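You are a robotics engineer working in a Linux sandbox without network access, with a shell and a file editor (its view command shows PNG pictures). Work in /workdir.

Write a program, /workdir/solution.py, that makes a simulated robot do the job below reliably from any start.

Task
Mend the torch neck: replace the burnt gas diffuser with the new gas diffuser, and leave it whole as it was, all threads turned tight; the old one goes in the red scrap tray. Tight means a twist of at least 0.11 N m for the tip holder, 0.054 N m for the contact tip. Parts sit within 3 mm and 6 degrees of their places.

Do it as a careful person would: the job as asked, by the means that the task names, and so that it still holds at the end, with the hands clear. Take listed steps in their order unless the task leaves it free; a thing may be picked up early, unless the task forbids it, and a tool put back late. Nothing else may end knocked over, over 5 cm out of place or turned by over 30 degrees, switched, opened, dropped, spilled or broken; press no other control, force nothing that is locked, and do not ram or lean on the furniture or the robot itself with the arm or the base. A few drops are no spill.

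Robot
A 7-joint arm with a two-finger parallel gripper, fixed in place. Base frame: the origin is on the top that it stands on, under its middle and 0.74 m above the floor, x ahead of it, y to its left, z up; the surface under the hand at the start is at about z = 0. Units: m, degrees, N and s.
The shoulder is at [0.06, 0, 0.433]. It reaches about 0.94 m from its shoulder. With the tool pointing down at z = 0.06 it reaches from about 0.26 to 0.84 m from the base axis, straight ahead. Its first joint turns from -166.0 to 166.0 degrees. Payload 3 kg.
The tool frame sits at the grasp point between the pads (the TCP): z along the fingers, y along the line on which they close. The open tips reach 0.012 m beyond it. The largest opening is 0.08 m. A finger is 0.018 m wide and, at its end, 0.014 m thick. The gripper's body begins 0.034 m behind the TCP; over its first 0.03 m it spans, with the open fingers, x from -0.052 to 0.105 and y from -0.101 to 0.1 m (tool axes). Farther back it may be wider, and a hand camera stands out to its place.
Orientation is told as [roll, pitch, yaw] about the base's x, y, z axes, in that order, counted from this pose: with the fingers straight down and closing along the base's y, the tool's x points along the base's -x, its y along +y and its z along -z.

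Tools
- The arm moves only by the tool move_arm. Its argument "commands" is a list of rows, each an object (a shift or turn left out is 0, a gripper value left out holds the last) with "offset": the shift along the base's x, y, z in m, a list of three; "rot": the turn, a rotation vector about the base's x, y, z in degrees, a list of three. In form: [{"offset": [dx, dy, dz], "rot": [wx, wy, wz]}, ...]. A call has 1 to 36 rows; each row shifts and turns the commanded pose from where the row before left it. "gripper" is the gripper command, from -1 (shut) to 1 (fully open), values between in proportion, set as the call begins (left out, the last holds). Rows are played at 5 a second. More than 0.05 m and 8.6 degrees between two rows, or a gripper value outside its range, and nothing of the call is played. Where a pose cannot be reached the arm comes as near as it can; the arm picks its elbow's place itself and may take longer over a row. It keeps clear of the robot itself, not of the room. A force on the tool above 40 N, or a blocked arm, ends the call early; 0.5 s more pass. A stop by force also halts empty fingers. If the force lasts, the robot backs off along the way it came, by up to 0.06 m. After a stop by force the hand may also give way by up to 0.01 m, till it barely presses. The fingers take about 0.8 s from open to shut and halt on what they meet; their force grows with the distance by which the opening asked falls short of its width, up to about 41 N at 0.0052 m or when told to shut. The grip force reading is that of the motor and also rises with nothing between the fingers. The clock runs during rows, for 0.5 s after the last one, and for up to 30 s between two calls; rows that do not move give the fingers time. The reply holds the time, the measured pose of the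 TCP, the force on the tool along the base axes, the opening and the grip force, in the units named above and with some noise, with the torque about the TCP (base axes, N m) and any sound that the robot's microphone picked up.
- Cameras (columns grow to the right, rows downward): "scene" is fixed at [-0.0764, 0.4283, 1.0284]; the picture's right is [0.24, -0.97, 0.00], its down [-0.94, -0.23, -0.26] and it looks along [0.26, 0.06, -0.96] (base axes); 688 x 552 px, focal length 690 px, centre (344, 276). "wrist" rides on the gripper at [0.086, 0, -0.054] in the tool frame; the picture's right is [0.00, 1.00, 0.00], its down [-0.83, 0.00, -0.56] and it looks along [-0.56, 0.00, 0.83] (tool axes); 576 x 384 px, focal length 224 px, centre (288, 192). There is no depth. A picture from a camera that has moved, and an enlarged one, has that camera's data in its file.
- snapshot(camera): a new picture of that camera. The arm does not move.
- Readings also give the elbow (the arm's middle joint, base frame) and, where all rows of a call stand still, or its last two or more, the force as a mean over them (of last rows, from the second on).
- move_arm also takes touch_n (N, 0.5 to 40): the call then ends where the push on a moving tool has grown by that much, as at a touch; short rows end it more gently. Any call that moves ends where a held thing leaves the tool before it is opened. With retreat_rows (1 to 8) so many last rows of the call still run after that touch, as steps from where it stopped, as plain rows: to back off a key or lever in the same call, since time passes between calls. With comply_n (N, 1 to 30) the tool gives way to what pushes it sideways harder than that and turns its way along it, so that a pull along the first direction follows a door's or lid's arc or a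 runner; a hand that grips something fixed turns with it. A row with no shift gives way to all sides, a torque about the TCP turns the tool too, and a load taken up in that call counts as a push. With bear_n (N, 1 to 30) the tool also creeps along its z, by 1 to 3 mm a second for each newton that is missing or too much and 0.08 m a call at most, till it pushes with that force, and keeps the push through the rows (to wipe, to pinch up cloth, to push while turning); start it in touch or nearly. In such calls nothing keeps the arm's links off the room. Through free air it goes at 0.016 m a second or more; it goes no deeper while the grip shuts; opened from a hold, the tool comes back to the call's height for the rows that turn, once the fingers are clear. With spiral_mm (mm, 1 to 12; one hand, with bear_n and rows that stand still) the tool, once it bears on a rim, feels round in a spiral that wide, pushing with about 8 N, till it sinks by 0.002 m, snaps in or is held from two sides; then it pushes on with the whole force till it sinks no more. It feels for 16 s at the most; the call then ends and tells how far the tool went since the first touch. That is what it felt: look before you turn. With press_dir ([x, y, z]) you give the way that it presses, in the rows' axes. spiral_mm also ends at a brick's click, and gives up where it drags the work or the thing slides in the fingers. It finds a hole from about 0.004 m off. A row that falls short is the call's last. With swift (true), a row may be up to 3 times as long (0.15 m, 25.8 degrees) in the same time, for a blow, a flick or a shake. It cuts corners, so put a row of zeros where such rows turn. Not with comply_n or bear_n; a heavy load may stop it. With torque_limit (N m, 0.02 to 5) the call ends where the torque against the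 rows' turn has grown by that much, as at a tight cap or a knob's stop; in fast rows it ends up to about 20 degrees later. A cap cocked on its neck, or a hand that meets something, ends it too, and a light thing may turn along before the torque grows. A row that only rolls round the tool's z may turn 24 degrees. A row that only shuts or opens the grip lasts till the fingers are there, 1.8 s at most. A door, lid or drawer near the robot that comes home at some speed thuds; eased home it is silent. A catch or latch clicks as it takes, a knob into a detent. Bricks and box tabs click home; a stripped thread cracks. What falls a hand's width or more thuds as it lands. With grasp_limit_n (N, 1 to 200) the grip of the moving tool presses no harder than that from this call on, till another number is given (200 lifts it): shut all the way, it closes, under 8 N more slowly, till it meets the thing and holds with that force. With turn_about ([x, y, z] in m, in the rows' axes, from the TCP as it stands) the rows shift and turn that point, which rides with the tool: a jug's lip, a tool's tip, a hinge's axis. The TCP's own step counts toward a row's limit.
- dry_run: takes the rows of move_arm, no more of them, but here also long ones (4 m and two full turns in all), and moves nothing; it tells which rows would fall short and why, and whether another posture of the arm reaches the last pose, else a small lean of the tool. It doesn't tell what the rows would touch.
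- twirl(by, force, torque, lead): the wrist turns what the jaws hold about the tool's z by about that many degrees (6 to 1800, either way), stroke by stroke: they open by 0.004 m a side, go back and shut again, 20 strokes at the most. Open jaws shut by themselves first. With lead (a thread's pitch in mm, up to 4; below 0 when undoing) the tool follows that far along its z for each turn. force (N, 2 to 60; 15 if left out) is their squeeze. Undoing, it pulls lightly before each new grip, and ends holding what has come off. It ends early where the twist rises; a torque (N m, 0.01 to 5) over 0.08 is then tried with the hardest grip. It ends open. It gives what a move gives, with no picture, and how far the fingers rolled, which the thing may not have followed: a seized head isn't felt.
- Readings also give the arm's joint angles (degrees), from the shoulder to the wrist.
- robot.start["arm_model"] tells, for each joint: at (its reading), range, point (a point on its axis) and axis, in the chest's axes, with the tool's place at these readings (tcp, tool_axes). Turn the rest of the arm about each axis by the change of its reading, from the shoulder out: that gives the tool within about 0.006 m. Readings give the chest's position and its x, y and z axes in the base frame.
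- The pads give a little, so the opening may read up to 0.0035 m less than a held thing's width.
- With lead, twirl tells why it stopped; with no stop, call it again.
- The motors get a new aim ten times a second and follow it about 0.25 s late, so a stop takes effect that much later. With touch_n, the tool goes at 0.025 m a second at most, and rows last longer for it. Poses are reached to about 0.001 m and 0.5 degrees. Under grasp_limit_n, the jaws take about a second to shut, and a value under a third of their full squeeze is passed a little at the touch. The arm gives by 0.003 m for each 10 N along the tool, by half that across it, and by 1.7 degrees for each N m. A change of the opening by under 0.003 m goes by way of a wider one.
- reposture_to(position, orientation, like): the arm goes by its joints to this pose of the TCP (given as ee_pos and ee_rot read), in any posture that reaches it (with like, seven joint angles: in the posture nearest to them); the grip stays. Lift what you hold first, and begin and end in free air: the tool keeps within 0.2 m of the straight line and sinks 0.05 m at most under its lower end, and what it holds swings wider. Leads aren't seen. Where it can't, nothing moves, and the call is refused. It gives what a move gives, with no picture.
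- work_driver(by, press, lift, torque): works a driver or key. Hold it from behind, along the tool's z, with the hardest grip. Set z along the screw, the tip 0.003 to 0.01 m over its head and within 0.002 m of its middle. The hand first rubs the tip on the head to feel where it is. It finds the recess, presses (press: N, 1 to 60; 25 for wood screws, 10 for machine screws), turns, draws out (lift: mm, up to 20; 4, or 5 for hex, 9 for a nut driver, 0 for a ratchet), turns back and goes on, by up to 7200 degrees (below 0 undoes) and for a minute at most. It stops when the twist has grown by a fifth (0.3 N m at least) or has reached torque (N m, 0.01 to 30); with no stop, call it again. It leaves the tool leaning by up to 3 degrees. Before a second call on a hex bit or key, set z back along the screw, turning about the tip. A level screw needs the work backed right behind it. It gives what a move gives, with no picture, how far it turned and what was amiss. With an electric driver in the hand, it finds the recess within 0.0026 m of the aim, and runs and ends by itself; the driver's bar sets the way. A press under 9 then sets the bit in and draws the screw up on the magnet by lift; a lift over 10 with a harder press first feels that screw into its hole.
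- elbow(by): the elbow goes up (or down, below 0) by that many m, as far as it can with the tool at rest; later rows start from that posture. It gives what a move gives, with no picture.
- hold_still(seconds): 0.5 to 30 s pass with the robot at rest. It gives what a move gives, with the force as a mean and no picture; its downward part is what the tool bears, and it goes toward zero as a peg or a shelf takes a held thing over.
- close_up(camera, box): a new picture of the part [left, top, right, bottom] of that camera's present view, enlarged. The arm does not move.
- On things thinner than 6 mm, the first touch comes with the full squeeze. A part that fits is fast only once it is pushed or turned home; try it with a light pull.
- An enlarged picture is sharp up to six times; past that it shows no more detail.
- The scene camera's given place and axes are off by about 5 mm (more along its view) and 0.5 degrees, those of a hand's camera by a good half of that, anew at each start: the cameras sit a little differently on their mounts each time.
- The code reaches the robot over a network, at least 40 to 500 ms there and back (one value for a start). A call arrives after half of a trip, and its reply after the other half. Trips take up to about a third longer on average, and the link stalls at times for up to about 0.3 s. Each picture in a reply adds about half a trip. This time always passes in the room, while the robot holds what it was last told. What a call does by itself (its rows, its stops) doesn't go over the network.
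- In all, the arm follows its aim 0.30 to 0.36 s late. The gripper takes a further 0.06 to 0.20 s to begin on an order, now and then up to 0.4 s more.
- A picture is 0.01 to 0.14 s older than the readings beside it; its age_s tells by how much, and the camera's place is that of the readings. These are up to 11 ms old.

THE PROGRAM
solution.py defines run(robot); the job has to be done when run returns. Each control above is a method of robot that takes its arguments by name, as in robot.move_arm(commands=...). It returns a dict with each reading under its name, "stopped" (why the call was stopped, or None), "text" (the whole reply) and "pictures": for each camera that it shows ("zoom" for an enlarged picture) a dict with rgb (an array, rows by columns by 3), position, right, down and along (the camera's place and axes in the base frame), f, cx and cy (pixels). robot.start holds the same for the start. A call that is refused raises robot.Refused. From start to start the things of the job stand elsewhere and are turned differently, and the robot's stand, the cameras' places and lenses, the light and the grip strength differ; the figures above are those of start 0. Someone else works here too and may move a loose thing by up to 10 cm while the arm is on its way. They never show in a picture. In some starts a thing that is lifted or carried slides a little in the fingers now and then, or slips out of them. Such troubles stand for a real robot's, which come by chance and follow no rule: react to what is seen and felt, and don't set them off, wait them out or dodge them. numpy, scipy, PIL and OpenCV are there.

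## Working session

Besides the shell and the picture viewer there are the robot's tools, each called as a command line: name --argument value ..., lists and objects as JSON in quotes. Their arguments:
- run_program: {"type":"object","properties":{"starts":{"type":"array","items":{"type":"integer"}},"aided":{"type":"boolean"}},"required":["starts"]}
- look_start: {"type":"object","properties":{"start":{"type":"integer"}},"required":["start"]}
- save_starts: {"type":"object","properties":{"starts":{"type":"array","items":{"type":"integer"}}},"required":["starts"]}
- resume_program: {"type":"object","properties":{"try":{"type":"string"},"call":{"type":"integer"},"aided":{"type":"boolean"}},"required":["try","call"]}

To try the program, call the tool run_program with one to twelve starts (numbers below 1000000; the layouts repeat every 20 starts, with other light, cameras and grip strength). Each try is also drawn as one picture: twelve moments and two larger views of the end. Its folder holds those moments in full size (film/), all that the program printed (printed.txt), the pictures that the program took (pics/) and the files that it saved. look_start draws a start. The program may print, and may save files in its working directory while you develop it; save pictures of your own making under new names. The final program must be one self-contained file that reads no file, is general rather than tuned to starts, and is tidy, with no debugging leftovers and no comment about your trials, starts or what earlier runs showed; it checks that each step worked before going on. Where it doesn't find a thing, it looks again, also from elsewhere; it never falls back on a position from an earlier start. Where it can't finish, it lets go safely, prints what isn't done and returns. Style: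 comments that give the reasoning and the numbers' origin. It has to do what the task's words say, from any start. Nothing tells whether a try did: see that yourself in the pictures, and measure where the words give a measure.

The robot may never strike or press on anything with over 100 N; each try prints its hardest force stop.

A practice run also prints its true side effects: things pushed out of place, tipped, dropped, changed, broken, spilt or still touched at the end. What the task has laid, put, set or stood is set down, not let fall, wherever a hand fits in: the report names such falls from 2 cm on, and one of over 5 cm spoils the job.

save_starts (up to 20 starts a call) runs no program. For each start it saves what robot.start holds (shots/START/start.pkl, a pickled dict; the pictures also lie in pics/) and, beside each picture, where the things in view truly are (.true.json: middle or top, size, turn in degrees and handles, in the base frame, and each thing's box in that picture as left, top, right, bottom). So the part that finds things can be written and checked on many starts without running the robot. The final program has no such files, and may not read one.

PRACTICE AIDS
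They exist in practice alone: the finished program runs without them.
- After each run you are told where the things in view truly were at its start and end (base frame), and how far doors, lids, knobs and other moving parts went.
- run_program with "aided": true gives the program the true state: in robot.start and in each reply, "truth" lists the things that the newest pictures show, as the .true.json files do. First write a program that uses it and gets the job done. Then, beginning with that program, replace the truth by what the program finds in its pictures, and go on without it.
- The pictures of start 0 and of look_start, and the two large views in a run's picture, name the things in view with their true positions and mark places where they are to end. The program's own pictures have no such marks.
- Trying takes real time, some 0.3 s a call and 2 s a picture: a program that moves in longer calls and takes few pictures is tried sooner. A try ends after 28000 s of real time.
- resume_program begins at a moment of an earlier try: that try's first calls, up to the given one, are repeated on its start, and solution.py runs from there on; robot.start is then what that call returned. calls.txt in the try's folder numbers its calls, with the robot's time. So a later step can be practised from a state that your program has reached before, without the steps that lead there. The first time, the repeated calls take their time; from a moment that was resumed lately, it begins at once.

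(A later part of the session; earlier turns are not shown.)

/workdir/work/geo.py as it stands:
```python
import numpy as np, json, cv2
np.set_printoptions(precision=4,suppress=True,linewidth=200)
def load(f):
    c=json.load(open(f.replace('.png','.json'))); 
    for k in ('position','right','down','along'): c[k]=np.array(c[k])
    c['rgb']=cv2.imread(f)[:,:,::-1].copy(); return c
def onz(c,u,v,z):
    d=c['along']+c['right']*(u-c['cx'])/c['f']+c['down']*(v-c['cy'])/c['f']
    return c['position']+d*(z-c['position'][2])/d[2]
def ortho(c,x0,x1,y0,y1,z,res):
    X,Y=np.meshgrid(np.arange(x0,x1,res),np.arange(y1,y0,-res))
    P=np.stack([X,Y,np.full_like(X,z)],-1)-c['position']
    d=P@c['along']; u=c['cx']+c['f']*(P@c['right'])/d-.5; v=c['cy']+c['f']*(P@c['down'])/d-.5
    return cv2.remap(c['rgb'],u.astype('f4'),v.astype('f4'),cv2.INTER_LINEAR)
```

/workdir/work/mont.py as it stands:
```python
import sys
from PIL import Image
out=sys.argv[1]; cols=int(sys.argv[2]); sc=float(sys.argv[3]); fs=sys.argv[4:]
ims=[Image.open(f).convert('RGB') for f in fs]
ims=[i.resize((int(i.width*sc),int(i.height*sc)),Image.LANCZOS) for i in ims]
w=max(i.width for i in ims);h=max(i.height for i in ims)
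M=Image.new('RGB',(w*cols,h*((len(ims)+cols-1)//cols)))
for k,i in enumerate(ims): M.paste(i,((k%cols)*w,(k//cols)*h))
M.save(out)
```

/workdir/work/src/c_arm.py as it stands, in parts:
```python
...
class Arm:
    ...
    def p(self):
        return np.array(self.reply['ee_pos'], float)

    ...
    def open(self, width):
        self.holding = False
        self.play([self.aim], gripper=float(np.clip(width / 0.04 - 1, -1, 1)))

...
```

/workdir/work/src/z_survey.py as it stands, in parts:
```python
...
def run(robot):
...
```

View /workdir/work/a.png

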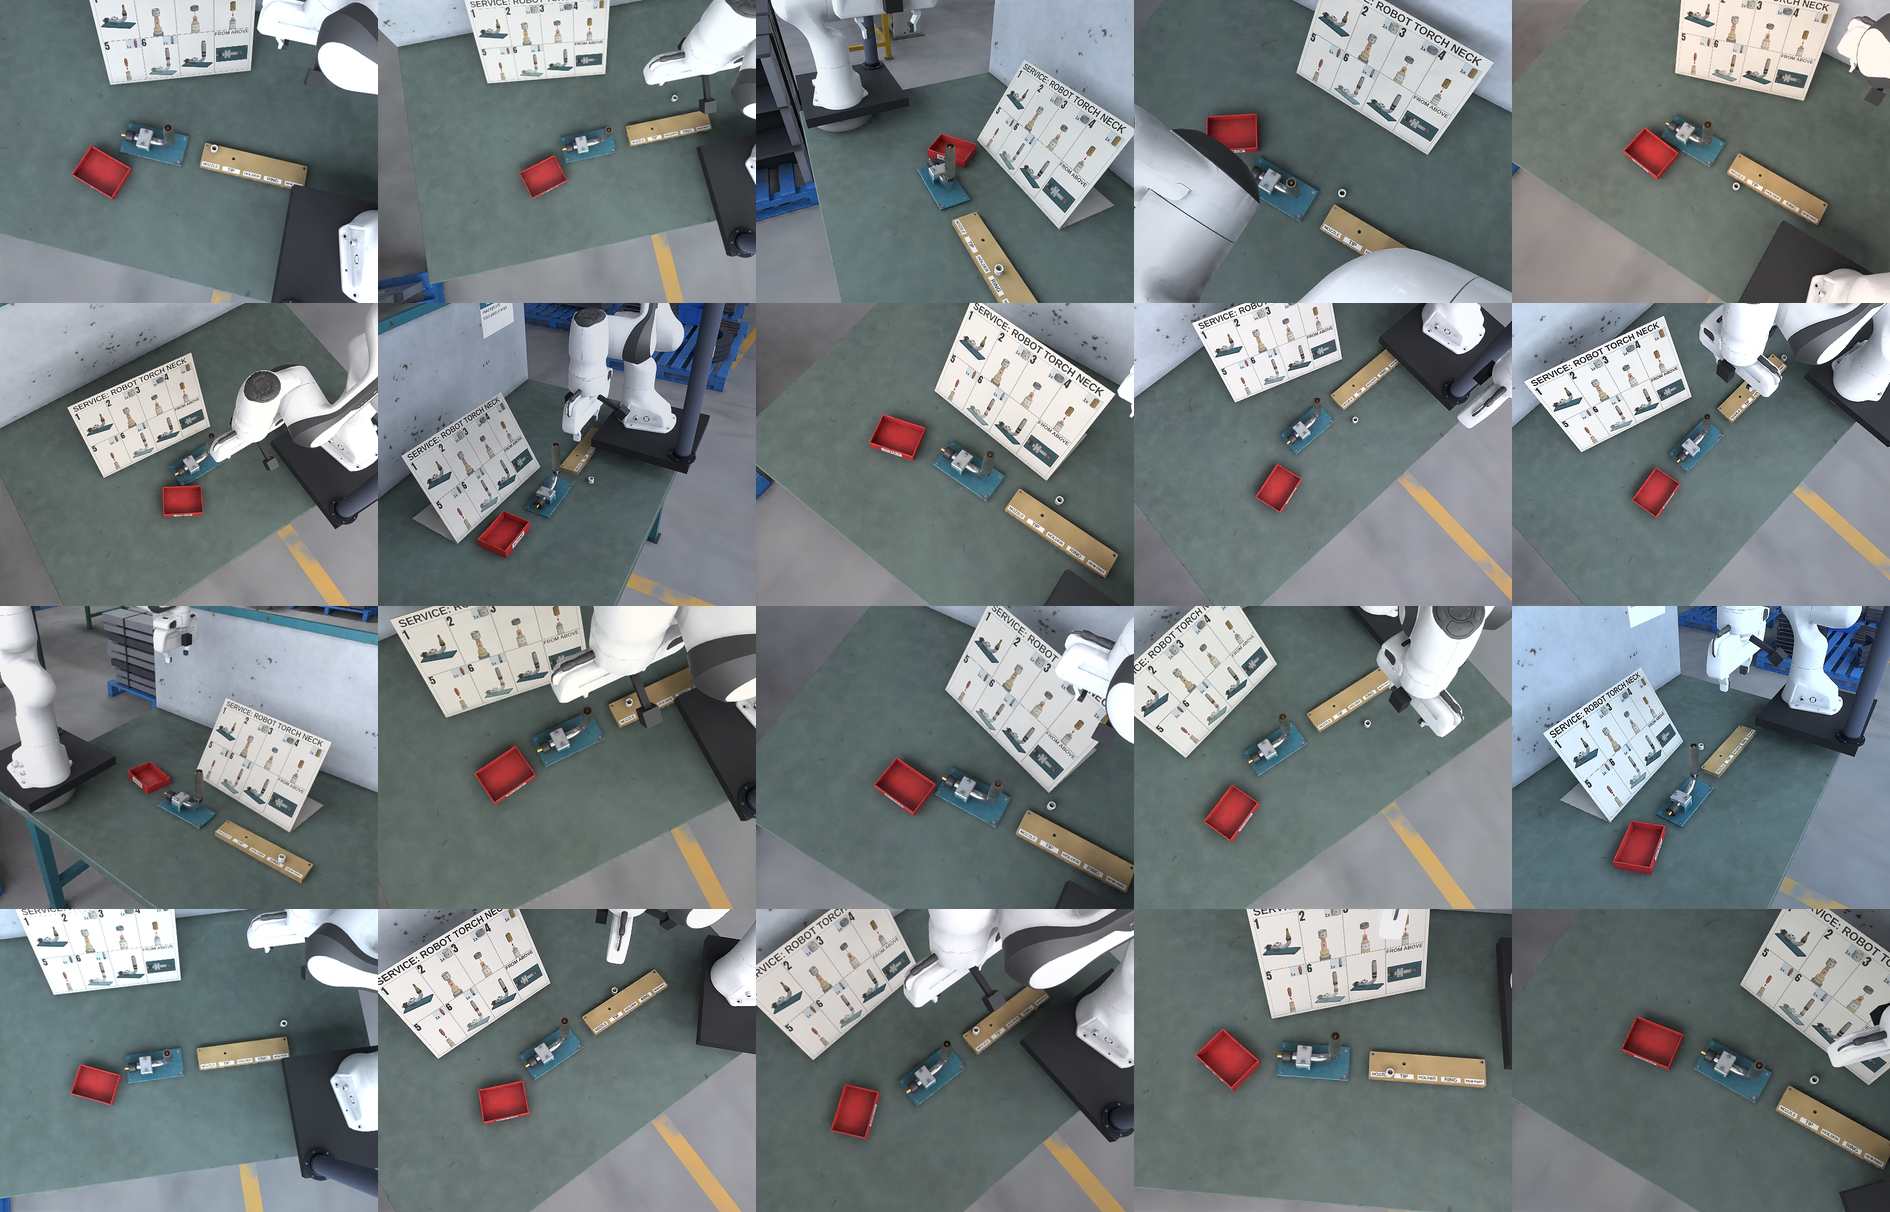

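```bash
cd /workdir && python work/mont.py work/a.png 3 0.95 runs/022_start4/pics/002_wrist.png runs/022_start4/pics/025_scene.png runs/022_start4/pics/026_wrist.png runs/022_start4/pics/006_zoom.png runs/022_start4/pics/018_zoom.png runs/021_start0/pics/037_wrist.png
```

```text
(no output)
```

View /workdir/work/a.png

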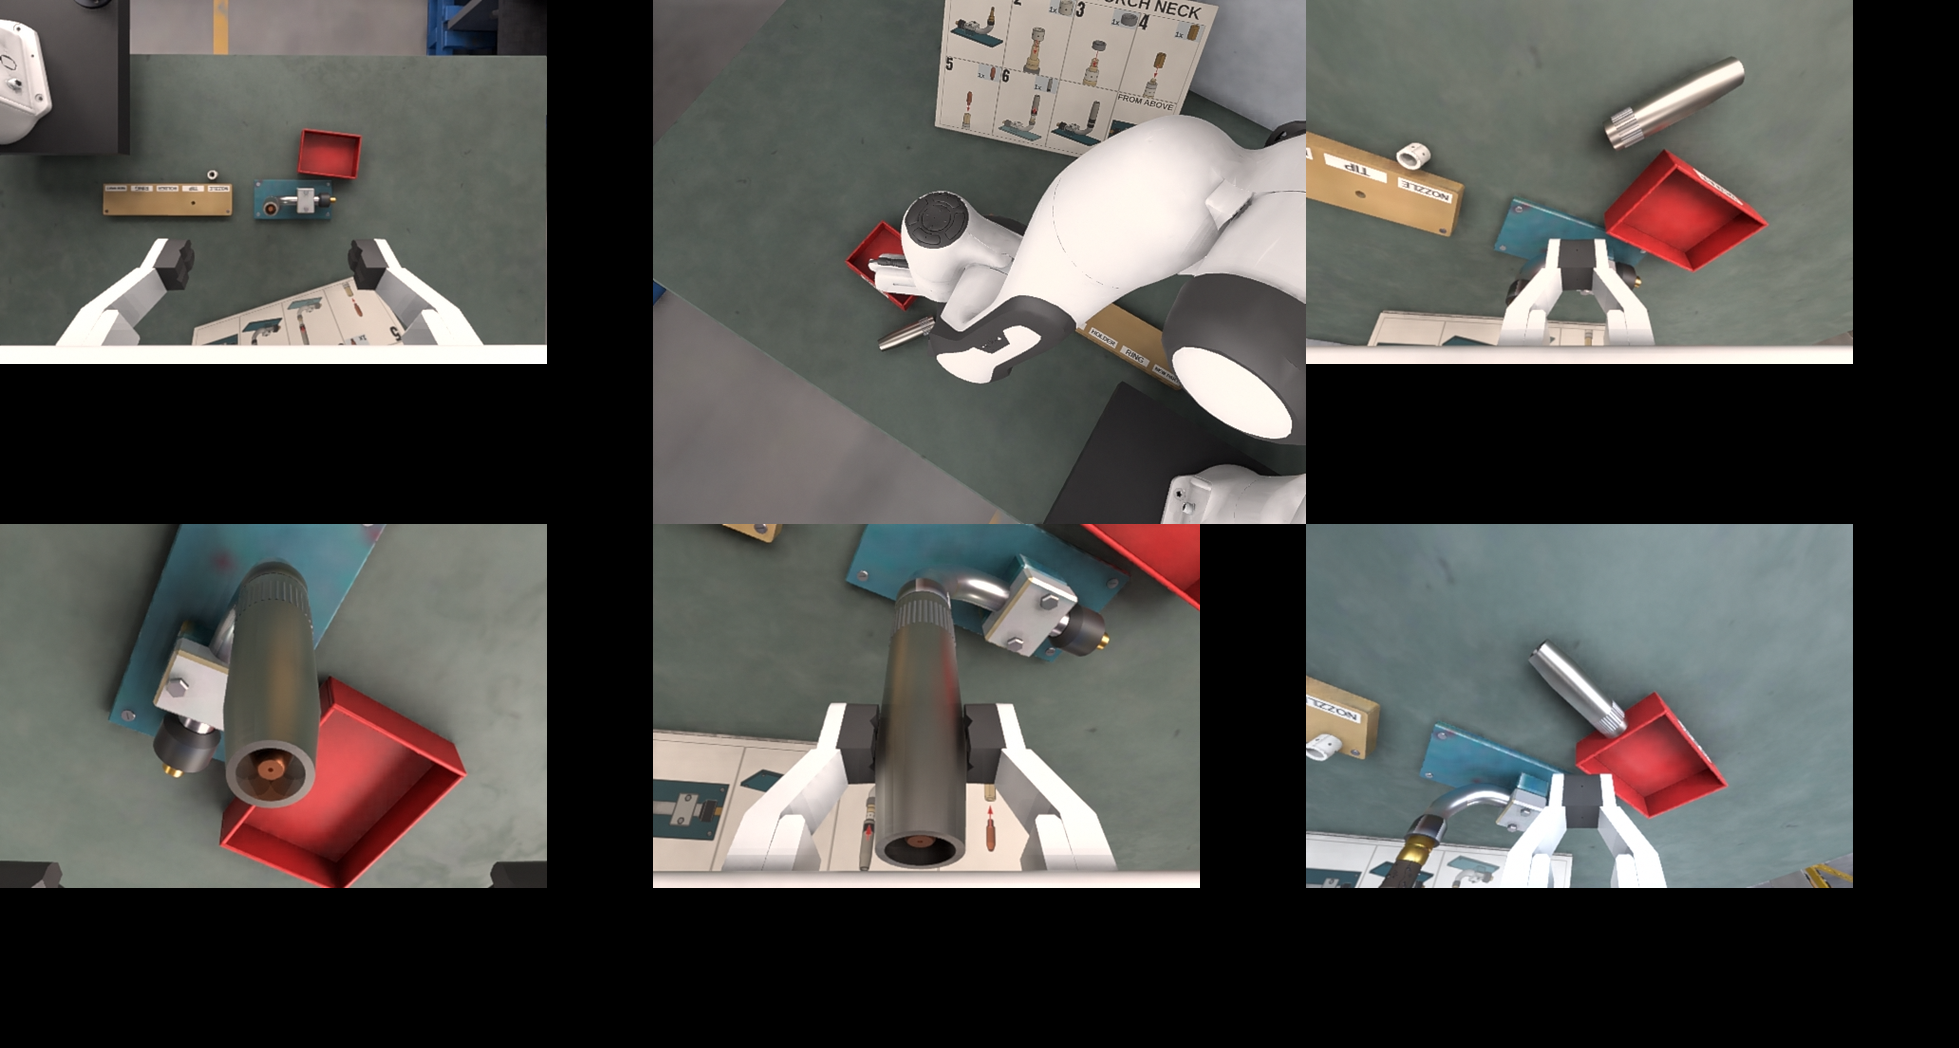

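```bash
cd /workdir && ls runs/004_start7/pics runs/005_start7/pics runs/010_start7/pics runs/011_start7/pics | grep -v json | tr '\n' ' '; python - <<'E'
import json,glob
for r in sorted(glob.glob('runs/022_start*')+glob.glob('runs/021_start*')):
    try: L=json.load(open(r+'/log.json'))
    except Exception as e: print(r,e); continue
    P=sorted(glob.glob(r+'/pics/*.png'))
    print(r,len(L),len(P))
E
```

```text
runs/004_start7/pics: 000_scene.png 000_wrist.png 003_wrist.png 004_zoom.png 007_wrist.png 008_zoom.png 011_wrist.png 012_zoom.png 024_wrist.png 025_zoom.png  runs/005_start7/pics: 031_wrist.png 032_zoom.png 036_wrist.png 037_scene.png 040_wrist.png 042_wrist.png 043_zoom.png 044_wrist.png 045_zoom.png 046_wrist.png 047_zoom.png 051_wrist.png 052_zoom.png  runs/010_start7/pics: 100_wrist.png 103_wrist.png 104_wrist.png 105_zoom.png 118_wrist.png 120_wrist.png 121_zoom.png 123_wrist.png 124_zoom.png 128_wrist.png 129_wrist.png 130_zoom.png  runs/011_start7/pics: 144_wrist.png 145_zoom.png 158_wrist.png 164_wrist.png 165_zoom.png 192_wrist.png 201_wrist.png runs/021_start0 37 39
runs/021_start1 39 41
runs/021_start2 41 43
runs/022_start10 39 41
runs/022_start11 39 41
runs/022_start12 39 41
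runs/022_start13 39 41
runs/022_start14 39 41
runs/022_start15 39 41
runs/022_start3 30 32
runs/022_start4 12 14
runs/022_start5 41 43
runs/022_start6 35 37
runs/022_start8 [Errno 2] No such file or directory: 'runs/022_start8/log.json'
runs/022_start9 14 16
```

```bash
cd /workdir && python work/mont.py work/a.png 4 0.8 runs/004_start7/pics/025_zoom.png runs/005_start7/pics/{032,043,045,047,052}_zoom.png runs/010_start7/pics/{105,121,124,130}_zoom.png runs/011_start7/pics/{145,165}_zoom.png
```

```text
(no output)
```

View /workdir/work/a.png

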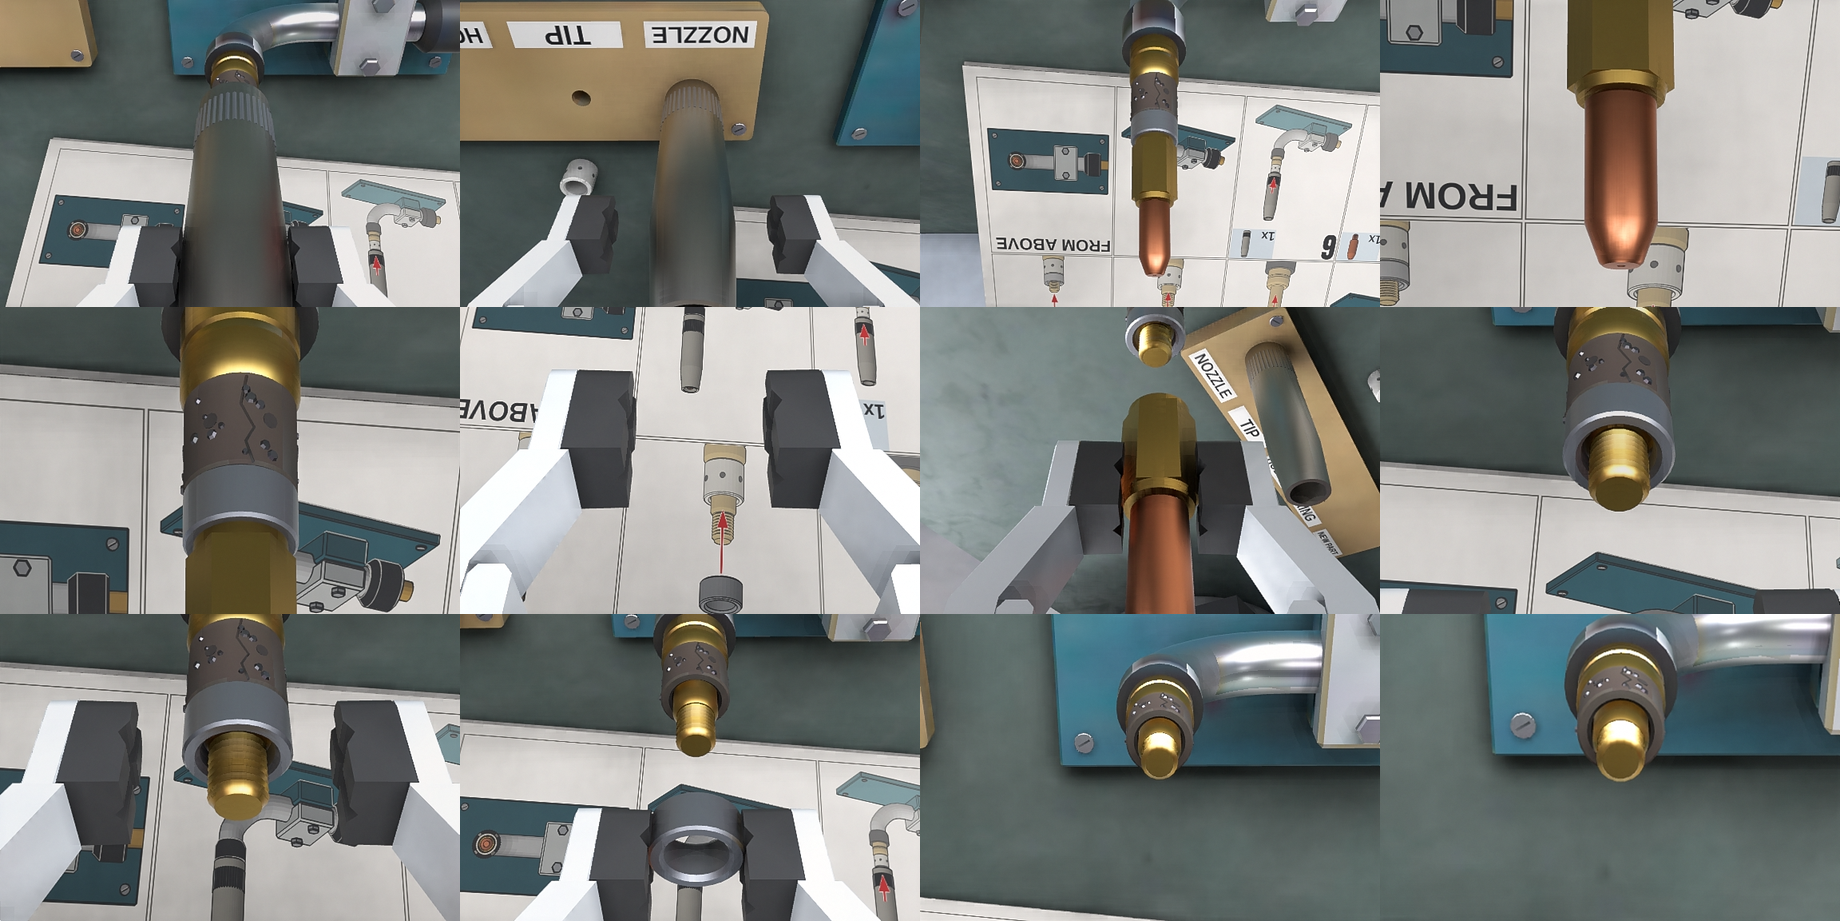

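```bash
cd /workdir && cat > work/data.py <<'E'
import json,glob,numpy as np,sys,pickle
sys.path.insert(0,'/workdir/work')
from geo import load
def shots(pattern,tag=None,kind=None,cam=None):
    """yields (file, log entry, truth dict)"""
    for r in sorted(glob.glob('/workdir/runs/'+pattern)):
        try: L=json.load(open(r+'/log.json'))
        except Exception: continue
        P=[p for p in sorted(glob.glob(r+'/pics/*.png'),key=lambda p:int(p.split('/')[-1].split('_')[0])) if not p.split('/')[-1].startswith('000_')]
        for f,e in zip(P,L):
            if (tag is None or e['tag']==tag) and (cam is None or f.endswith(cam+'.png')):
                yield f,e,{t['name']:t for t in e['truth']}
E
python - <<'E'
import sys,subprocess; sys.path.insert(0,'work')
from data import *
a=[f for f,e,t in shots('02[12]*','new',cam='zoom')][::4][:8]+[f for f,e,t in shots('02[12]*','held new',cam='zoom')][::11][:4]+[f for f,e,t in shots('02[12]*','nozzle stands',cam='zoom')][::6][:4]
subprocess.run(['python','work/mont.py','work/a.png','4','0.75']+a)
E
```

```text
(no output)
```

View /workdir/work/a.png

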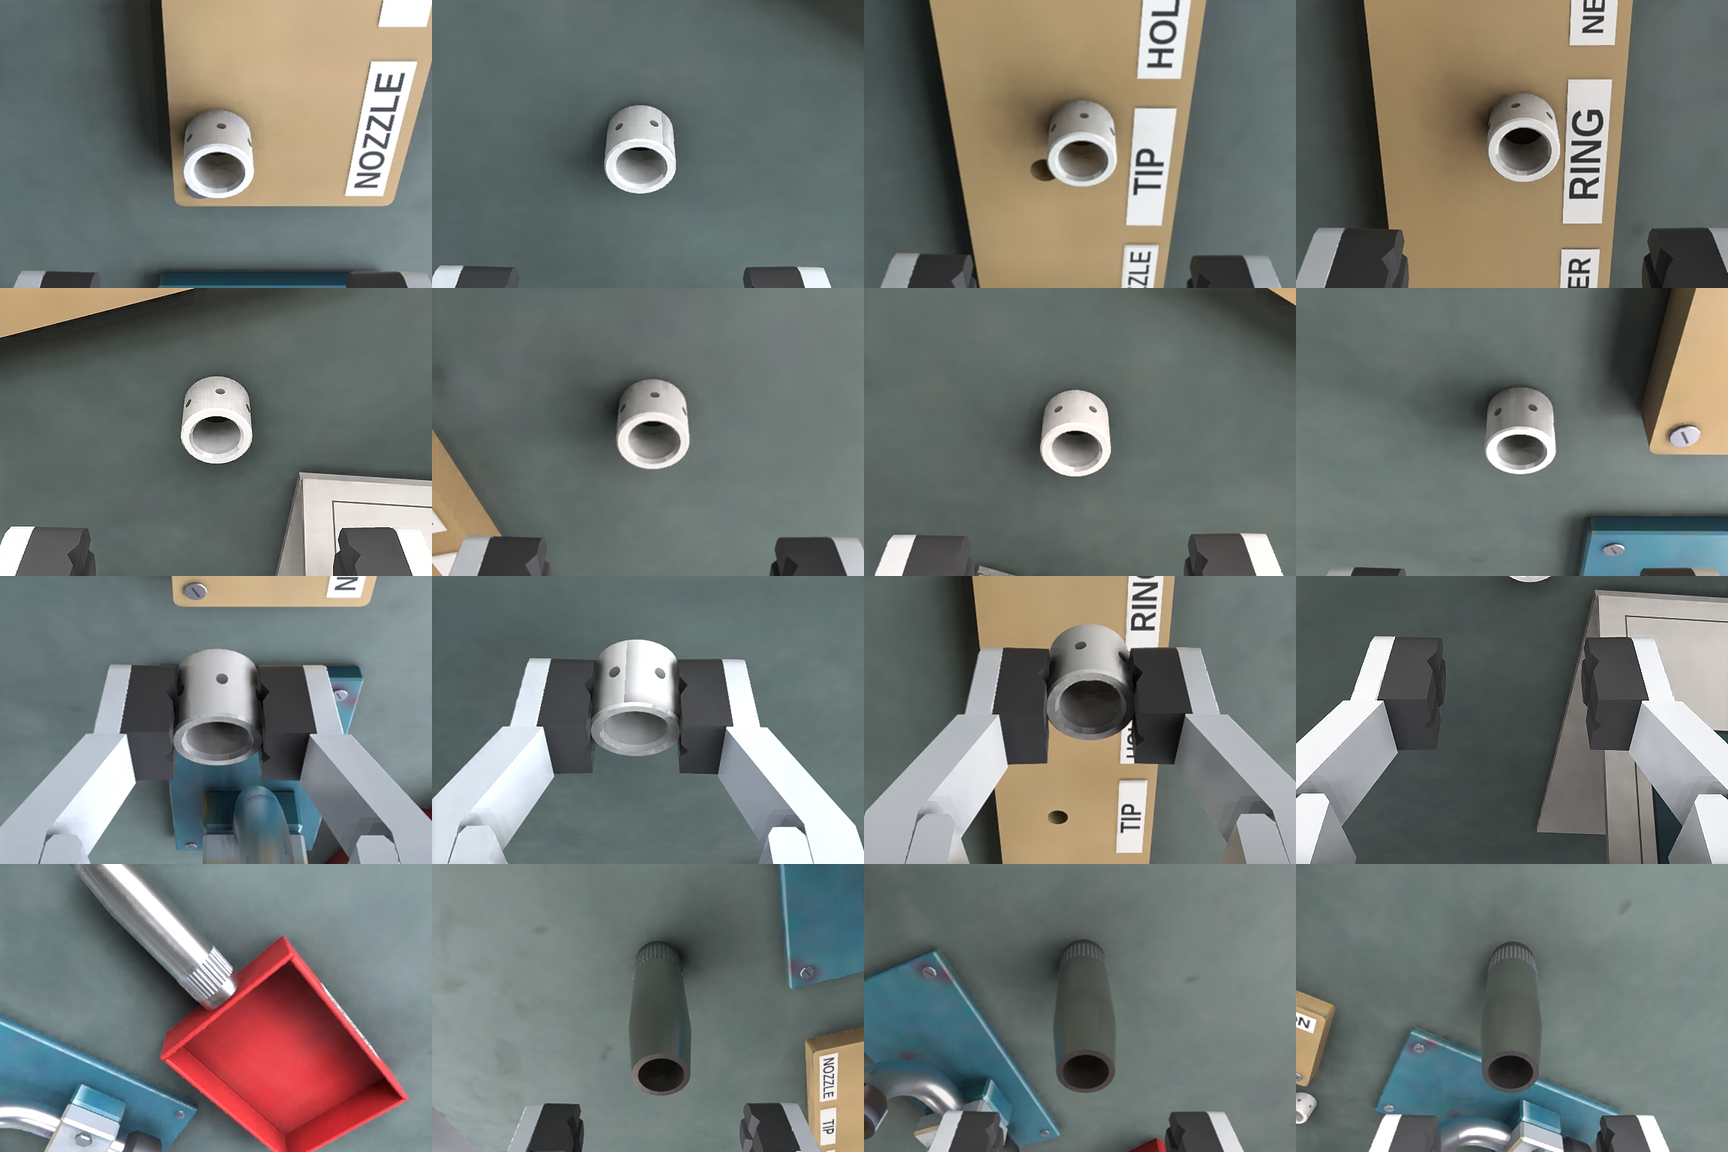

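```bash
cd /workdir && cat work/base.py | head -80; for r in 007 008 013 014; do echo == $r; tail -n 22 runs/${r}_start7/printed.txt | cut -c1-260; done
```

```text
import numpy as np, cv2, pickle, time
from scipy.spatial.transform import Rotation as Rot
np.set_printoptions(precision=4,suppress=True,linewidth=200)
R0=np.diag([-1.,1,-1])
def RM(rpy): return Rot.from_euler('xyz',rpy,degrees=True).as_matrix()@R0
class A:
    def __init__(s,robot):
        s.r=robot; s.last=robot.start
        s.p=np.array(s.last['ee_pos'],float); s.R=RM(s.last['ee_rot'])
    def call(s,name,quiet=False,**k):
        r=getattr(s.r,name)(**k)
        if 'ee_pos' in r:
            s.last=r
            if not quiet: print(name,{a:b for a,b in k.items() if a!='commands'},'t',r['time_s'],r['ee_pos'],r['ee_rot'],'F',r['force'],'T',r['ft_torque'],'w',r['grip_width'],r['grip_force'],'STOP',r['stopped'], [l for l in r['text'].split('\n') if l.split(':')[0] not in ('time_s','ee_pos','ee_rot','force','ft_torque','grip_width','grip_force','joint angles','elbow','chest position','chest axes','stops so far',"joints allow a turn about the tool's z of")])
        return r
    def sync(s):
        s.p=np.array(s.last['ee_pos'],float); s.R=RM(s.last['ee_rot'])
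    def go(s,p,yaw=None,R=None,step=0.04,astep=8,hold=0,**k):
        p=np.array(p,float)
        if R is None: R=s.R if yaw is None else RM([0,0,yaw])
        w=Rot.from_matrix(R@s.R.T).as_rotvec(degrees=True); d=p-s.p
        n=int(max(1,np.ceil(np.linalg.norm(d)/step),np.ceil(np.linalg.norm(w)/astep)))
        rows=[{'offset':list(d/n),'rot':list(w/n)}]*n+[{'offset':[0,0,0]}]*hold
        while rows:
            r=s.call('move_arm',commands=rows[:36],**k); rows=rows[36:]
            if 'out of reach' in r['text']: raise RuntimeError(r['text'])
            if r['stopped']: s.sync(); return r
        s.p=p; s.R=R
        return r
    def grip(s,w,n=5,**k):
        return s.call('move_arm',commands=[{'offset':[0,0,0]}]*n,gripper=float(np.clip(w/0.04-1,-1,1)),**k)
    def zoom(s,P,half,cam='wrist'):
        c=s.last['pictures'].get(cam) if s.last.get('pictures') else None
        if c is None: c=s.r.snapshot(camera=cam)['pictures'][cam]
        d=np.array(P)-c['position']; z=d@c['along']
        u=c['cx']+c['f']*(d@c['right'])/z; v=c['cy']+c['f']*(d@c['down'])/z; h=half*c['f']/z
        H,W=c['rgb'].shape[:2]
        return s.r.close_up(camera=cam,box=[int(max(0,u-h)),int(max(0,v-h)),int(min(W,u+h)),int(min(H,v+h))])['pictures']['zoom']
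def truth(r):
    for t in r.get('truth',[]): print('   ',t)
def tr(r,*names):
    for t in r.get('truth',[]):
        if any(n in t['name'] for n in names): print('      >',t['name'],t.get('centre'),t.get('foot_top_z'),'yaw',t['yaw'],'tilt',t.get('tilt'))
def tq(a,n=8):
    v=[a.call('hold_still',quiet=True,seconds=.5)['ft_torque'][2] for i in range(n)]
    return f'{np.mean(v):.3f} sd {np.std(v):.3f}'
def fine(a,p,yaw,n=2):
    a.go(p,yaw=yaw,hold=1,quiet=True)
    for i in range(n):
        e=np.array(p)-a.last['ee_pos']; w=Rot.from_matrix(RM([0,0,yaw])@RM(a.last['ee_rot']).T).as_rotvec(degrees=True)
        print('   fine',e*1000,w)
        if np.abs(e).max()<.00021 and np.abs(w).max()<.25: break
        a.call('move_arm',quiet=True,commands=[{'offset':list(e),'rot':list(w)},{'offset':[0,0,0]}])
def helix(a,deg,pitch,pre=0,step=24,hold=2,**k):
    n=int(np.ceil(abs(deg)/step))
    rows=[{'offset':[0,0,pre]}]*(pre!=0)+[{'offset':[0,0,pitch*deg/360/n],'rot':[0,0,deg/n]}]*n+[{'offset':[0,0,0]}]*hold
    r=a.call('move_arm',commands=rows,**k)
    a.p=a.p+[0,0,pre+pitch*deg/360]; a.R=Rot.from_euler('z',deg,degrees=True).as_matrix()@a.R
    if r['stopped']: a.sync()
    return r
def setdown(a,xy,z):
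    a.go([*xy,z+.004],step=.02,hold=1,quiet=True)
    for i in range(5):
        r=a.go(a.p-[0,0,.002],hold=2,quiet=True)
        if r['mean force'][2]>2: break
    print('set',r['ee_pos'],r['mean force'])
== 007
50.0 [0.0, 0.1, 50.1] 0.0171 0.01 -0.014 sd 0.021 None
45.0 [0.0, 0.1, 45.2] 0.0171 0.04 0.016 sd 0.017 None
40.0 [0.0, 0.1, 40.3] 0.0171 0.06 0.010 sd 0.017 None
37.0 [0.0, 0.1, 37.3] 0.0171 0.04 0.023 sd 0.017 None
35.0 [0.0, 0.1, 35.3] 0.0171 0.05 0.019 sd 0.023 None
33.0 [0.0, 0.1, 33.4] 0.0171 0.05 0.022 sd 0.019 None
31.0 [0.0, 0.1, 31.4] 0.0171 0.08 0.020 sd 0.017 None
29.0 [0.0, 0.1, 29.4] 0.0171 0.08 0.034 sd 0.035 None
27.0 [0.0, 0.1, 27.5] 0.0171 0.15 0.049 sd 0.024 None
25.0 [0.0, 0.1, 25.5] 0.0171 0.1 0.006 sd 0.030 None
22.0 [0.0, 0.1, 22.4] 0.0171 0.1 0.025 sd 0.034 None
19.0 [0.0, 0.1, 19.3] 0.017 0.05 0.010 sd 0.029 None
14.0 [0.0, 0.1, 14.3] 0.0167 0.02 -0.026 sd 0.022 None
9.0 [0.0, 0.2, 9.1] 0.0165 0.07 -0.005 sd 0.026 None
4.0 [0.0, 0.3, 4.4] 0.0163 0.13 -0.010 sd 0.038 None
-1.0 [0.0, 0.2, -0.6] 0.0161 0.16 0.041 sd 0.031 None
-11.0 [0.0, 0.2, -10.6] 0.0164 0.12 0.049 sd 0.037 None
-21.0 [0.0, 0.3, -20.4] 0.0164 0.28 0.083 sd 0.039 None
-31.0 [-0.1, -0.1, -30.3] 0.0166 0.25 0.104 sd 0.043 None
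-41.0 [0.0, 0.0, -40.6] 0.0168 0.21 0.002 sd 0.046 None
      > tip holder [0.24, 0.5, 0.138] [0.125, 0.151] yaw -104.0 tilt 0
      > contact tip [0.24, 0.5, 0.161] [0.142, 0.179] yaw -104.0 tilt 0
== 008
      > tip holder [0.24, 0.5, 0.139] [0.126, 0.152] yaw -150.0 tilt 0
      > contact tip [0.24, 0.5, 0.162] [0.143, 0.18] yaw -150.0 tilt 0
move_arm {'gripper': -0.30000000000000004} t 79.1 [0.2398, 0.4992, 0.1497] [0.3, -0.2, -119.3] F [0.8, 0.9, 0.1] T [0.02, -0.01, -0.03] w 0.0283 0.0 STOP None ['mean force: [-0.1, 0.1, 0.03]']
move_arm {} t 82.7 [0.2411, 0.4997, 0.1499] [0.1, 0.3, -60.3] F [-0.8, -1.5, 0.0] T [0.01, -0.04, 0.01] w 0.0283 0.1 STOP None []
move_arm {'gripper': -1.0} t 84.5 [0.2403, 0.5, 0.1498] [0.0, -0.3, -59.9] F [-2.8, -0.1, -1.0] T [-0.01, 0.02, 0.02] w 0.0161 45.1 STOP None ['mean force: [-0.66, -0.23, 0.33]']
move_arm {} t 88.5 [0.24, 0.4996, 0.1508] [0.1, 0.0, -119.6] F [-2.9, -1.9, 0.0] T [-0.01, -0.04, -0.03] w 0.0161 45.3 STOP None ['mean force: [-2.4, -1.65, -0.03]']
move_arm {} t 90.3 [0.24, 0.4996, 0.1508] [0.1, -0.1, -119.7] F [-1.6, -0.5, -3.1] T [0.0, -0.03, 0.02] w 0.0161 44.9 STOP None ['mean force: [-2.39, -0.72, -2.89]']
move_arm {'gripper': -0.30000000000000004} t 93.1 [0.2406, 0.5002, 0.1518] [0.1, -0.1, -120.2] F [1.2, 0.0, -0.2] T [-0.03, 0.01, -0.02] w 0.0283 0.0 STOP None ['mean force: [-0.62, -0.19, -0.43]']
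move_arm {} t 96.7 [0.2406, 0.4998, 0.1513] [0.2, 0.3, -60.6] F [0.0, 0.1, 1.0] T [-0.02, -0.04, 0.02] w 0.0283 0.0 STOP None []
move_arm {'gripper': -1.0} t 98.2 [0.2403, 0.4998, 0.1513] [0.1, 0.3, -60.2] F [-1.1, -1.1, -0.8] T [-0.03, 0.06, -0.05] w 0.0159 45.3 STOP None ['mean force: [-0.8, -0.72, 0.49]']
move_arm {} t 102.2 [0.2401, 0.4996, 0.1525] [0.1, -0.1, -119.8] F [-2.8, -2.4, 0.5] T [-0.02, 0.06, -0.01] w 0.0159 44.5 STOP None ['mean force: [-2.82, -2.56, 0.91]']
move_arm {} t 104.0 [0.2402, 0.4996, 0.1525] [0.1, -0.1, -119.9] F [-2.3, -1.5, -4.7] T [-0.02, 0.04, -0.05] w 0.0159 45.0 STOP None ['mean force: [-2.5, -0.58, -4.28]']
      > tip holder [0.24, 0.5, 0.141] [0.128, 0.154] yaw 91.0 tilt 0
      > contact tip [0.24, 0.5, 0.164] [0.145, 0.182] yaw 91.0 tilt 0
move_arm {'gripper': -0.30000000000000004} t 107.5 [0.2402, 0.4996, 0.1525] [0.1, -0.1, -119.8] F [0.1, 0.0, -0.4] T [0.0, 0.01, 0.0] w 0.0281 0.0 STOP None ['mean force: [-0.29, -0.05, -0.11]']
move_arm {} t 111.1 [0.2404, 0.5001, 0.153] [0.2, -0.2, -60.6] F [0.2, 0.8, -0.1] T [-0.01, 0.01, 0.06] w 0.0281 0.2 STOP None []
move_arm {'gripper': -1.0} t 112.7 [0.2404, 0.4997, 0.1527] [0.1, -0.2, -60.1] F [-2.8, -2.3, 1.3] T [-0.03, 0.04, 0.0] w 0.0158 44.8 STOP None ['mean force: [-1.33, -0.9, 0.11]']
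move_arm {} t 116.7 [0.24, 0.4994, 0.1537] [0.1, 0.0, -119.7] F [-1.7, -2.9, 1.2] T [-0.01, 0.01, -0.01] w 0.0158 44.7 STOP None ['mean force: [-2.4, -1.67, 0.34]']
move_arm {} t 118.5 [0.24, 0.4994, 0.1537] [0.1, 0.0, -119.9] F [-1.9, -1.3, -2.3] T [-0.04, 0.02, -0.02] w 0.0158 44.4 STOP None ['mean force: [-2.39, -1.58, -2.09]']
move_arm {} t 120.8 [0.2394, 0.4988, 0.1701] [0.0, -0.3, -120.0] F [-0.2, 5.4, -25.1] T [0.05, 0.0, 0.02] w 0.0112 45.0 STOP None ['mean force: [-1.12, 6.08, -25.15]']
      > tip holder [0.24, 0.5, 0.142] [0.129, 0.155] yaw 30.0 tilt 0
      > contact tip [0.24, 0.5, 0.165] [0.147, 0.184] yaw 30.0 tilt 0
== 013
  File "solution.py", line 72, in run
    setdown(a,[.25,.21],.0275); a.grip(.035,1,**Q)
    ~~~~~~~^^^^^^^^^^^^^^^^^^^
  File "solution.py", line 62, in setdown
    a.go([*xy,z+.004],step=.02,hold=1,quiet=True)
    ~~~~^^^^^^^^^^^^^^^^^^^^^^^^^^^^^^^^^^^^^^^^^
  File "solution.py", line 26, in go
    if 'out of reach' in r['text']: raise RuntimeError(r['text'])
                                    ^^^^^^^^^^^^^^^^^^^^^^^^^^^^^
RuntimeError: time_s: 175.5
ee_pos: [0.2502, 0.2103, 0.0431]
ee_rot: [0.0, 0.0, 0.2]
force: [0.6, 0.3, -0.2]
ft_torque: [-0.04, -0.02, 0.03]
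grip_width: 0.018
grip_force: 45.1
joint angles: [-52.6, -56.7, 133.4, 153.9, 114.3, 41.8, -24.2]
elbow: [-0.0704, 0.2711, 0.5592]
out of reach, approached as far as the arm can: row 8 (row 8: the arm would meet the robot's body; short by 0.012 m and 0.0 degrees)
joints allow a turn about the tool's z of: [160.0, -100.0]
chest position: [-0.0001, 0.0001, 0.433]
chest axes: [[1.0, 0.0, 0.0], [0.0, 1.0, 0.0], [0.0, 0.0, 1.0]]
== 014
  File "solution.py", line 75, in run
    a.go([.198,.765,.18],**Q); setdown(a,[.198,.765],.018); a.grip(.04,1,**Q);a.go([.198,.765,.2],**Q)
                               ~~~~~~~^^^^^^^^^^^^^^^^^^^^
  File "solution.py", line 64, in setdown
    r=a.go(a.p-[0,0,.002],hold=2,quiet=True)
  File "solution.py", line 26, in go
    if 'out of reach' in r['text']: raise RuntimeError(r['text'])
                                    ^^^^^^^^^^^^^^^^^^^^^^^^^^^^^
RuntimeError: time_s: 197.2
ee_pos: [0.1972, 0.7638, 0.017]
ee_rot: [0.0, 0.0, 0.3]
force: [0.0, 0.1, -0.5]
ft_torque: [0.0, -0.01, -0.01]
grip_width: 0.0182
grip_force: 45.2
joint angles: [82.6, 93.9, -10.4, 24.1, 11.7, 62.4, 77.5]
elbow: [0.1143, 0.3058, 0.3321]
out of reach, approached as far as the arm can: row 1 (row 1: the arm is stretched; short by 0.003 m and 0.0 degrees)
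joints allow a turn about the tool's z of: [40.0, -290.0]
chest position: [-0.0001, 0.0001, 0.433]
chest axes: [[1.0, 0.0, 0.0], [0.0, 1.0, 0.0], [0.0, 0.0, 1.0]]
```

```bash
cd /workdir && cat > work/t_col.py <<'E'
import sys; sys.path.insert(0,'/workdir/work')
from data import *
import cv2
def hd(d): return np.array([np.cos(np.radians(d)),np.sin(np.radians(d)),0])
def samp(c,img,P):
    d=P-c['position']; z=d@c['along']; u=(c['cx']+c['f']*(d@c['right'])/z).astype(int); v=(c['cy']+c['f']*(d@c['down'])/z).astype(int)
    ok=(u>0)&(v>0)&(u<img.shape[1])&(v<img.shape[0]); return img[v[ok],u[ok]]
def feats(rgb):
    l=np.log(cv2.GaussianBlur(rgb.astype('f4'),(0,0),.7)+6)
    F=np.dstack([l[...,0]-l[...,1],l[...,2]-l[...,1],l.mean(2)])
    g=(F[...,0]<-.06)&(F[...,0]>-.45)&(F[...,1]<.06)&(F[...,1]>-.3)
    b=np.median(F[g],axis=0)
    return F-b,b,g.mean()
rng=np.random.default_rng(0)
items=[(f,t) for f,e,t in shots('02[12]*','survey',cam='wrist')]
for s in range(20):
    t={x['name']:x for x in json.load(open(f'/workdir/shots/{s}/pics/000_scene.true.json'))['things']}
    items.append((f'/workdir/shots/{s}/pics/000_scene.png',t))
for f,t in items:
    c=load(f); F,b,gm=feats(c['rgb'])
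    if 'gas nozzle' not in t: continue
    T=np.array(t['gas nozzle']['centre'])*[1,1,0]; u=t['gas nozzle']['yaw']+180; U=hd(u); V=hd(u+90)
    def reg(us,vs,z): return T+np.outer(rng.uniform(*us,300),U)+np.outer(rng.uniform(*vs,300),V)+[0,0,z]
    out=[]
    for P in (reg((-.035,.04),(.025,.04),.006),reg((-.3,-.11),(-.03,.0),.014),np.array(t['red scrap tray']['top'])+rng.uniform(-.035,.035,(300,3))*[1,1,0]):
        s=samp(c,F,P); out.append(np.median(s,axis=0).round(2) if len(s) else None)
    print(f.split('/')[3],b.round(2),round(gm,2),*out)
E
python work/t_col.py
```

```text
021_start0 [-0.13  0.02  4.91] 0.58 [-0.27  0.13  0.02] [ 0.27 -0.27  0.29] [ 1.07  0.05 -0.19]
021_start1 [-0.13 -0.01  4.81] 0.62 [-0.27  0.13  0.04] [ 0.27 -0.28  0.24] [ 1.12  0.06 -0.23]
021_start2 [-0.13 -0.01  4.76] 0.57 [-0.3   0.14 -0.04] [ 0.26 -0.28  0.33] [ 1.23  0.05 -0.48]
022_start10 [-0.11 -0.03  4.64] 0.55 [-0.29  0.14  0.02] [ 0.27 -0.28  0.37] [ 1.26  0.06 -0.47]
022_start11 [-0.11 -0.02  4.58] 0.51 [-0.3   0.15  0.01] [ 0.28 -0.28  0.16] [ 1.22  0.05 -0.27]
022_start12 [-0.1  -0.03  4.57] 0.52 [-0.32  0.15  0.02] [ 0.27 -0.29  0.23] [ 1.17  0.05 -0.21]
022_start13 [-0.09 -0.03  4.74] 0.59 [-0.23  0.12 -0.06] [ 0.27 -0.27  0.33] [ 0.89  0.06 -0.11]
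022_start14 [-0.08 -0.04  4.72] 0.48 [-0.28  0.13 -0.03] [ 0.27 -0.29  0.25] [ 1.24  0.05 -0.32]
022_start15 [-0.11 -0.05  4.79] 0.61 [-0.31  0.15 -0.01] [ 0.27 -0.28  0.24] [ 1.17  0.05 -0.25]
022_start3 [-0.1  -0.03  4.82] 0.57 [-0.28  0.14  0.04] [ 0.27 -0.28  0.18] [ 1.21  0.06 -0.29]
022_start4 [-0.06 -0.08  4.44] 0.07 [-0.26  0.14  0.2 ] [ 0.3  -0.28  0.44] [1.09 0.06 0.02]
022_start5 [-0.09 -0.05  4.51] 0.52 [-0.31  0.15 -0.01] [ 0.28 -0.29  0.1 ] [ 1.12  0.05 -0.17]
022_start6 [-0.11  0.    4.68] 0.5 [-0.3   0.14  0.04] [ 0.28 -0.28  0.  ] [ 1.27  0.05 -0.29]
022_start9 [-0.16  0.03  4.74] 0.58 [-0.31  0.14 -0.03] [ 0.27 -0.28  0.22] [ 1.22  0.06 -0.28]
0 [-0.16  0.01  4.72] 0.6 [-0.32  0.14 -0.  ] [ 0.27 -0.28  0.34] [ 1.17  0.06 -0.17]
1 [-0.15 -0.02  4.76] 0.51 [-0.29  0.14  0.  ] [ 0.27 -0.28  0.28] [ 1.12  0.06 -0.17]
2 [-0.16 -0.    4.66] 0.39 [-0.37  0.16 -0.07] [ 0.28 -0.27  0.37] [ 1.13  0.03 -0.3 ]
3 [-0.15  0.01  4.56] 0.52 [-0.37  0.16 -0.04] [ 0.27 -0.28  0.34] [ 1.26  0.06 -0.22]
4 [-0.08 -0.07  4.74] 0.48 [-0.36  0.17 -0.07] [ 0.27 -0.27  0.31] [ 1.22  0.05 -0.22]
5 [-0.11 -0.04  4.63] 0.43 [-0.31  0.15 -0.01] [0.11 0.03 0.93] [ 1.24  0.06 -0.22]
6 [-0.15  0.01  4.52] 0.29 [-0.37  0.16 -0.05] [ 0.29 -0.27 -0.03] [ 1.37  0.06 -0.33]
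7 [-0.12 -0.03  4.71] 0.55 [-0.37  0.16 -0.05] [ 0.28 -0.28  0.3 ] [ 1.28  0.06 -0.28]
8 [-0.12  0.    4.78] 0.45 [-0.21  0.12 -0.03] [ 0.27 -0.28  0.29] [ 1.18  0.06 -0.23]
9 [-0.14  0.01  4.77] 0.45 [-0.37  0.17 -0.08] [ 0.27 -0.26  0.26] [ 1.18  0.06 -0.22]
10 [-0.13 -0.02  4.54] 0.33 [-0.41  0.17 -0.07] [ 0.28 -0.28  0.38] [ 1.13  0.05 -0.22]
11 [-0.11 -0.05  4.66] 0.51 [-0.36  0.16 -0.13] [ 0.28 -0.28  0.03] [ 1.2   0.05 -0.25]
12 [-0.14  0.    4.63] 0.58 [-0.33  0.15 -0.04] [ 0.28 -0.28  0.22] [ 1.23  0.06 -0.25]
13 [-0.14 -0.03  4.74] 0.49 [-0.02  0.02 -0.08] [ 0.27 -0.27  0.33] [ 1.2   0.06 -0.24]
14 [-0.22  0.05  4.7 ] 0.35 [-0.41  0.17 -0.13] [ 0.26 -0.24  0.21] [ 1.33  0.07 -0.3 ]
15 [-0.18  0.02  4.81] 0.58 [-0.31  0.15 -0.02] [ 0.27 -0.28  0.3 ] [ 1.2   0.06 -0.2 ]
16 [-0.12 -0.01  4.76] 0.54 [-0.16  0.11 -0.05] [ 0.27 -0.28  0.26] [ 1.19  0.06 -0.25]
17 [-0.11 -0.02  4.59] 0.47 [-0.19  0.13 -0.06] [ 0.29 -0.28  0.08] [ 1.2   0.06 -0.25]
18 [-0.11 -0.02  4.72] 0.74 [-0.11  0.09 -0.05] [ 0.27 -0.27  0.34] [ 1.24  0.06 -0.31]
19 [-0.13 -0.02  4.57] 0.64 [-0.33  0.15 -0.03] [ 0.28 -0.29  0.27] [ 1.22  0.06 -0.24]
```

```bash
cd /workdir && python work/mont.py work/a.png 4 0.8 runs/021_start*/pics/002_wrist.png runs/022_start*/pics/002_wrist.png; grep -h "leaflet" -A0 /dev/null; python - <<'E'
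import sys; sys.path.insert(0,'work')
from data import *
for f,e,t in shots('02[12]*','survey',cam='wrist'):
    T=np.array(t['gas nozzle']['centre']); u=t['gas nozzle']['yaw']+180
    print(f.split('/')[3],e['rot'],u,t.get('leaflet'))
E
```

```text
021_start0 [-0.3, 34.0, 0.0] 90.0 {'name': 'leaflet', 'centre': [0.498, 0.609, 0.133], 'size': [0.42, 0.193, 0.265], 'yaw': -70.0, 'tilt': 0, 'foot_top_z': [0.0, 0.265]}
021_start1 [-0.1, 33.8, 0.1] 90.0 None
021_start2 [0.1, 34.0, 90.0] 180.0 {'name': 'leaflet', 'centre': [0.558, 0.486, 0.133], 'size': [0.42, 0.193, 0.265], 'yaw': 1.0, 'tilt': 0, 'foot_top_z': [0.0, 0.265]}
022_start10 [0.0, 34.2, 90.2] 180.0 {'name': 'leaflet', 'centre': [0.567, 0.482, 0.133], 'size': [0.42, 0.193, 0.265], 'yaw': -7.0, 'tilt': 0, 'foot_top_z': [0.0, 0.265]}
022_start11 [0.0, 33.9, 0.0] 90.0 {'name': 'leaflet', 'centre': [0.461, 0.557, 0.133], 'size': [0.42, 0.193, 0.265], 'yaw': -97.0, 'tilt': 0, 'foot_top_z': [0.0, 0.265]}
022_start12 [-0.2, 34.2, 0.0] 90.0 {'name': 'leaflet', 'centre': [0.508, 0.494, 0.133], 'size': [0.42, 0.193, 0.265], 'yaw': -110.0, 'tilt': 0, 'foot_top_z': [0.0, 0.265]}
022_start13 [0.2, 34.0, 90.2] 360.0 {'name': 'leaflet', 'centre': [0.665, -0.069, 0.133], 'size': [0.42, 0.193, 0.265], 'yaw': -164.0, 'tilt': 0, 'foot_top_z': [0.0, 0.265]}
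022_start14 [0.1, 34.3, 0.0] 90.0 {'name': 'leaflet', 'centre': [0.44, 0.578, 0.133], 'size': [0.42, 0.193, 0.265], 'yaw': -85.0, 'tilt': 0, 'foot_top_z': [0.0, 0.265]}
022_start15 [-0.1, 34.0, -0.2] 90.0 None
022_start3 [0.2, 34.0, 0.3] 90.0 None
022_start4 [0.0, 34.0, 0.1] 90.0 None
022_start5 [0.1, 33.9, 0.1] 90.0 {'name': 'leaflet', 'centre': [0.448, 0.533, 0.133], 'size': [0.42, 0.193, 0.265], 'yaw': -94.0, 'tilt': 0, 'foot_top_z': [0.0, 0.265]}
022_start6 [0.1, 34.1, 0.0] 90.0 {'name': 'leaflet', 'centre': [0.409, 0.531, 0.133], 'size': [0.42, 0.193, 0.265], 'yaw': -96.0, 'tilt': 0, 'foot_top_z': [0.0, 0.265]}
022_start9 [0.0, 33.9, -89.8] 360.0 {'name': 'leaflet', 'centre': [0.607, -0.527, 0.133], 'size': [0.42, 0.193, 0.265], 'yaw': 162.0, 'tilt': 0, 'foot_top_z': [0.0, 0.265]}
```

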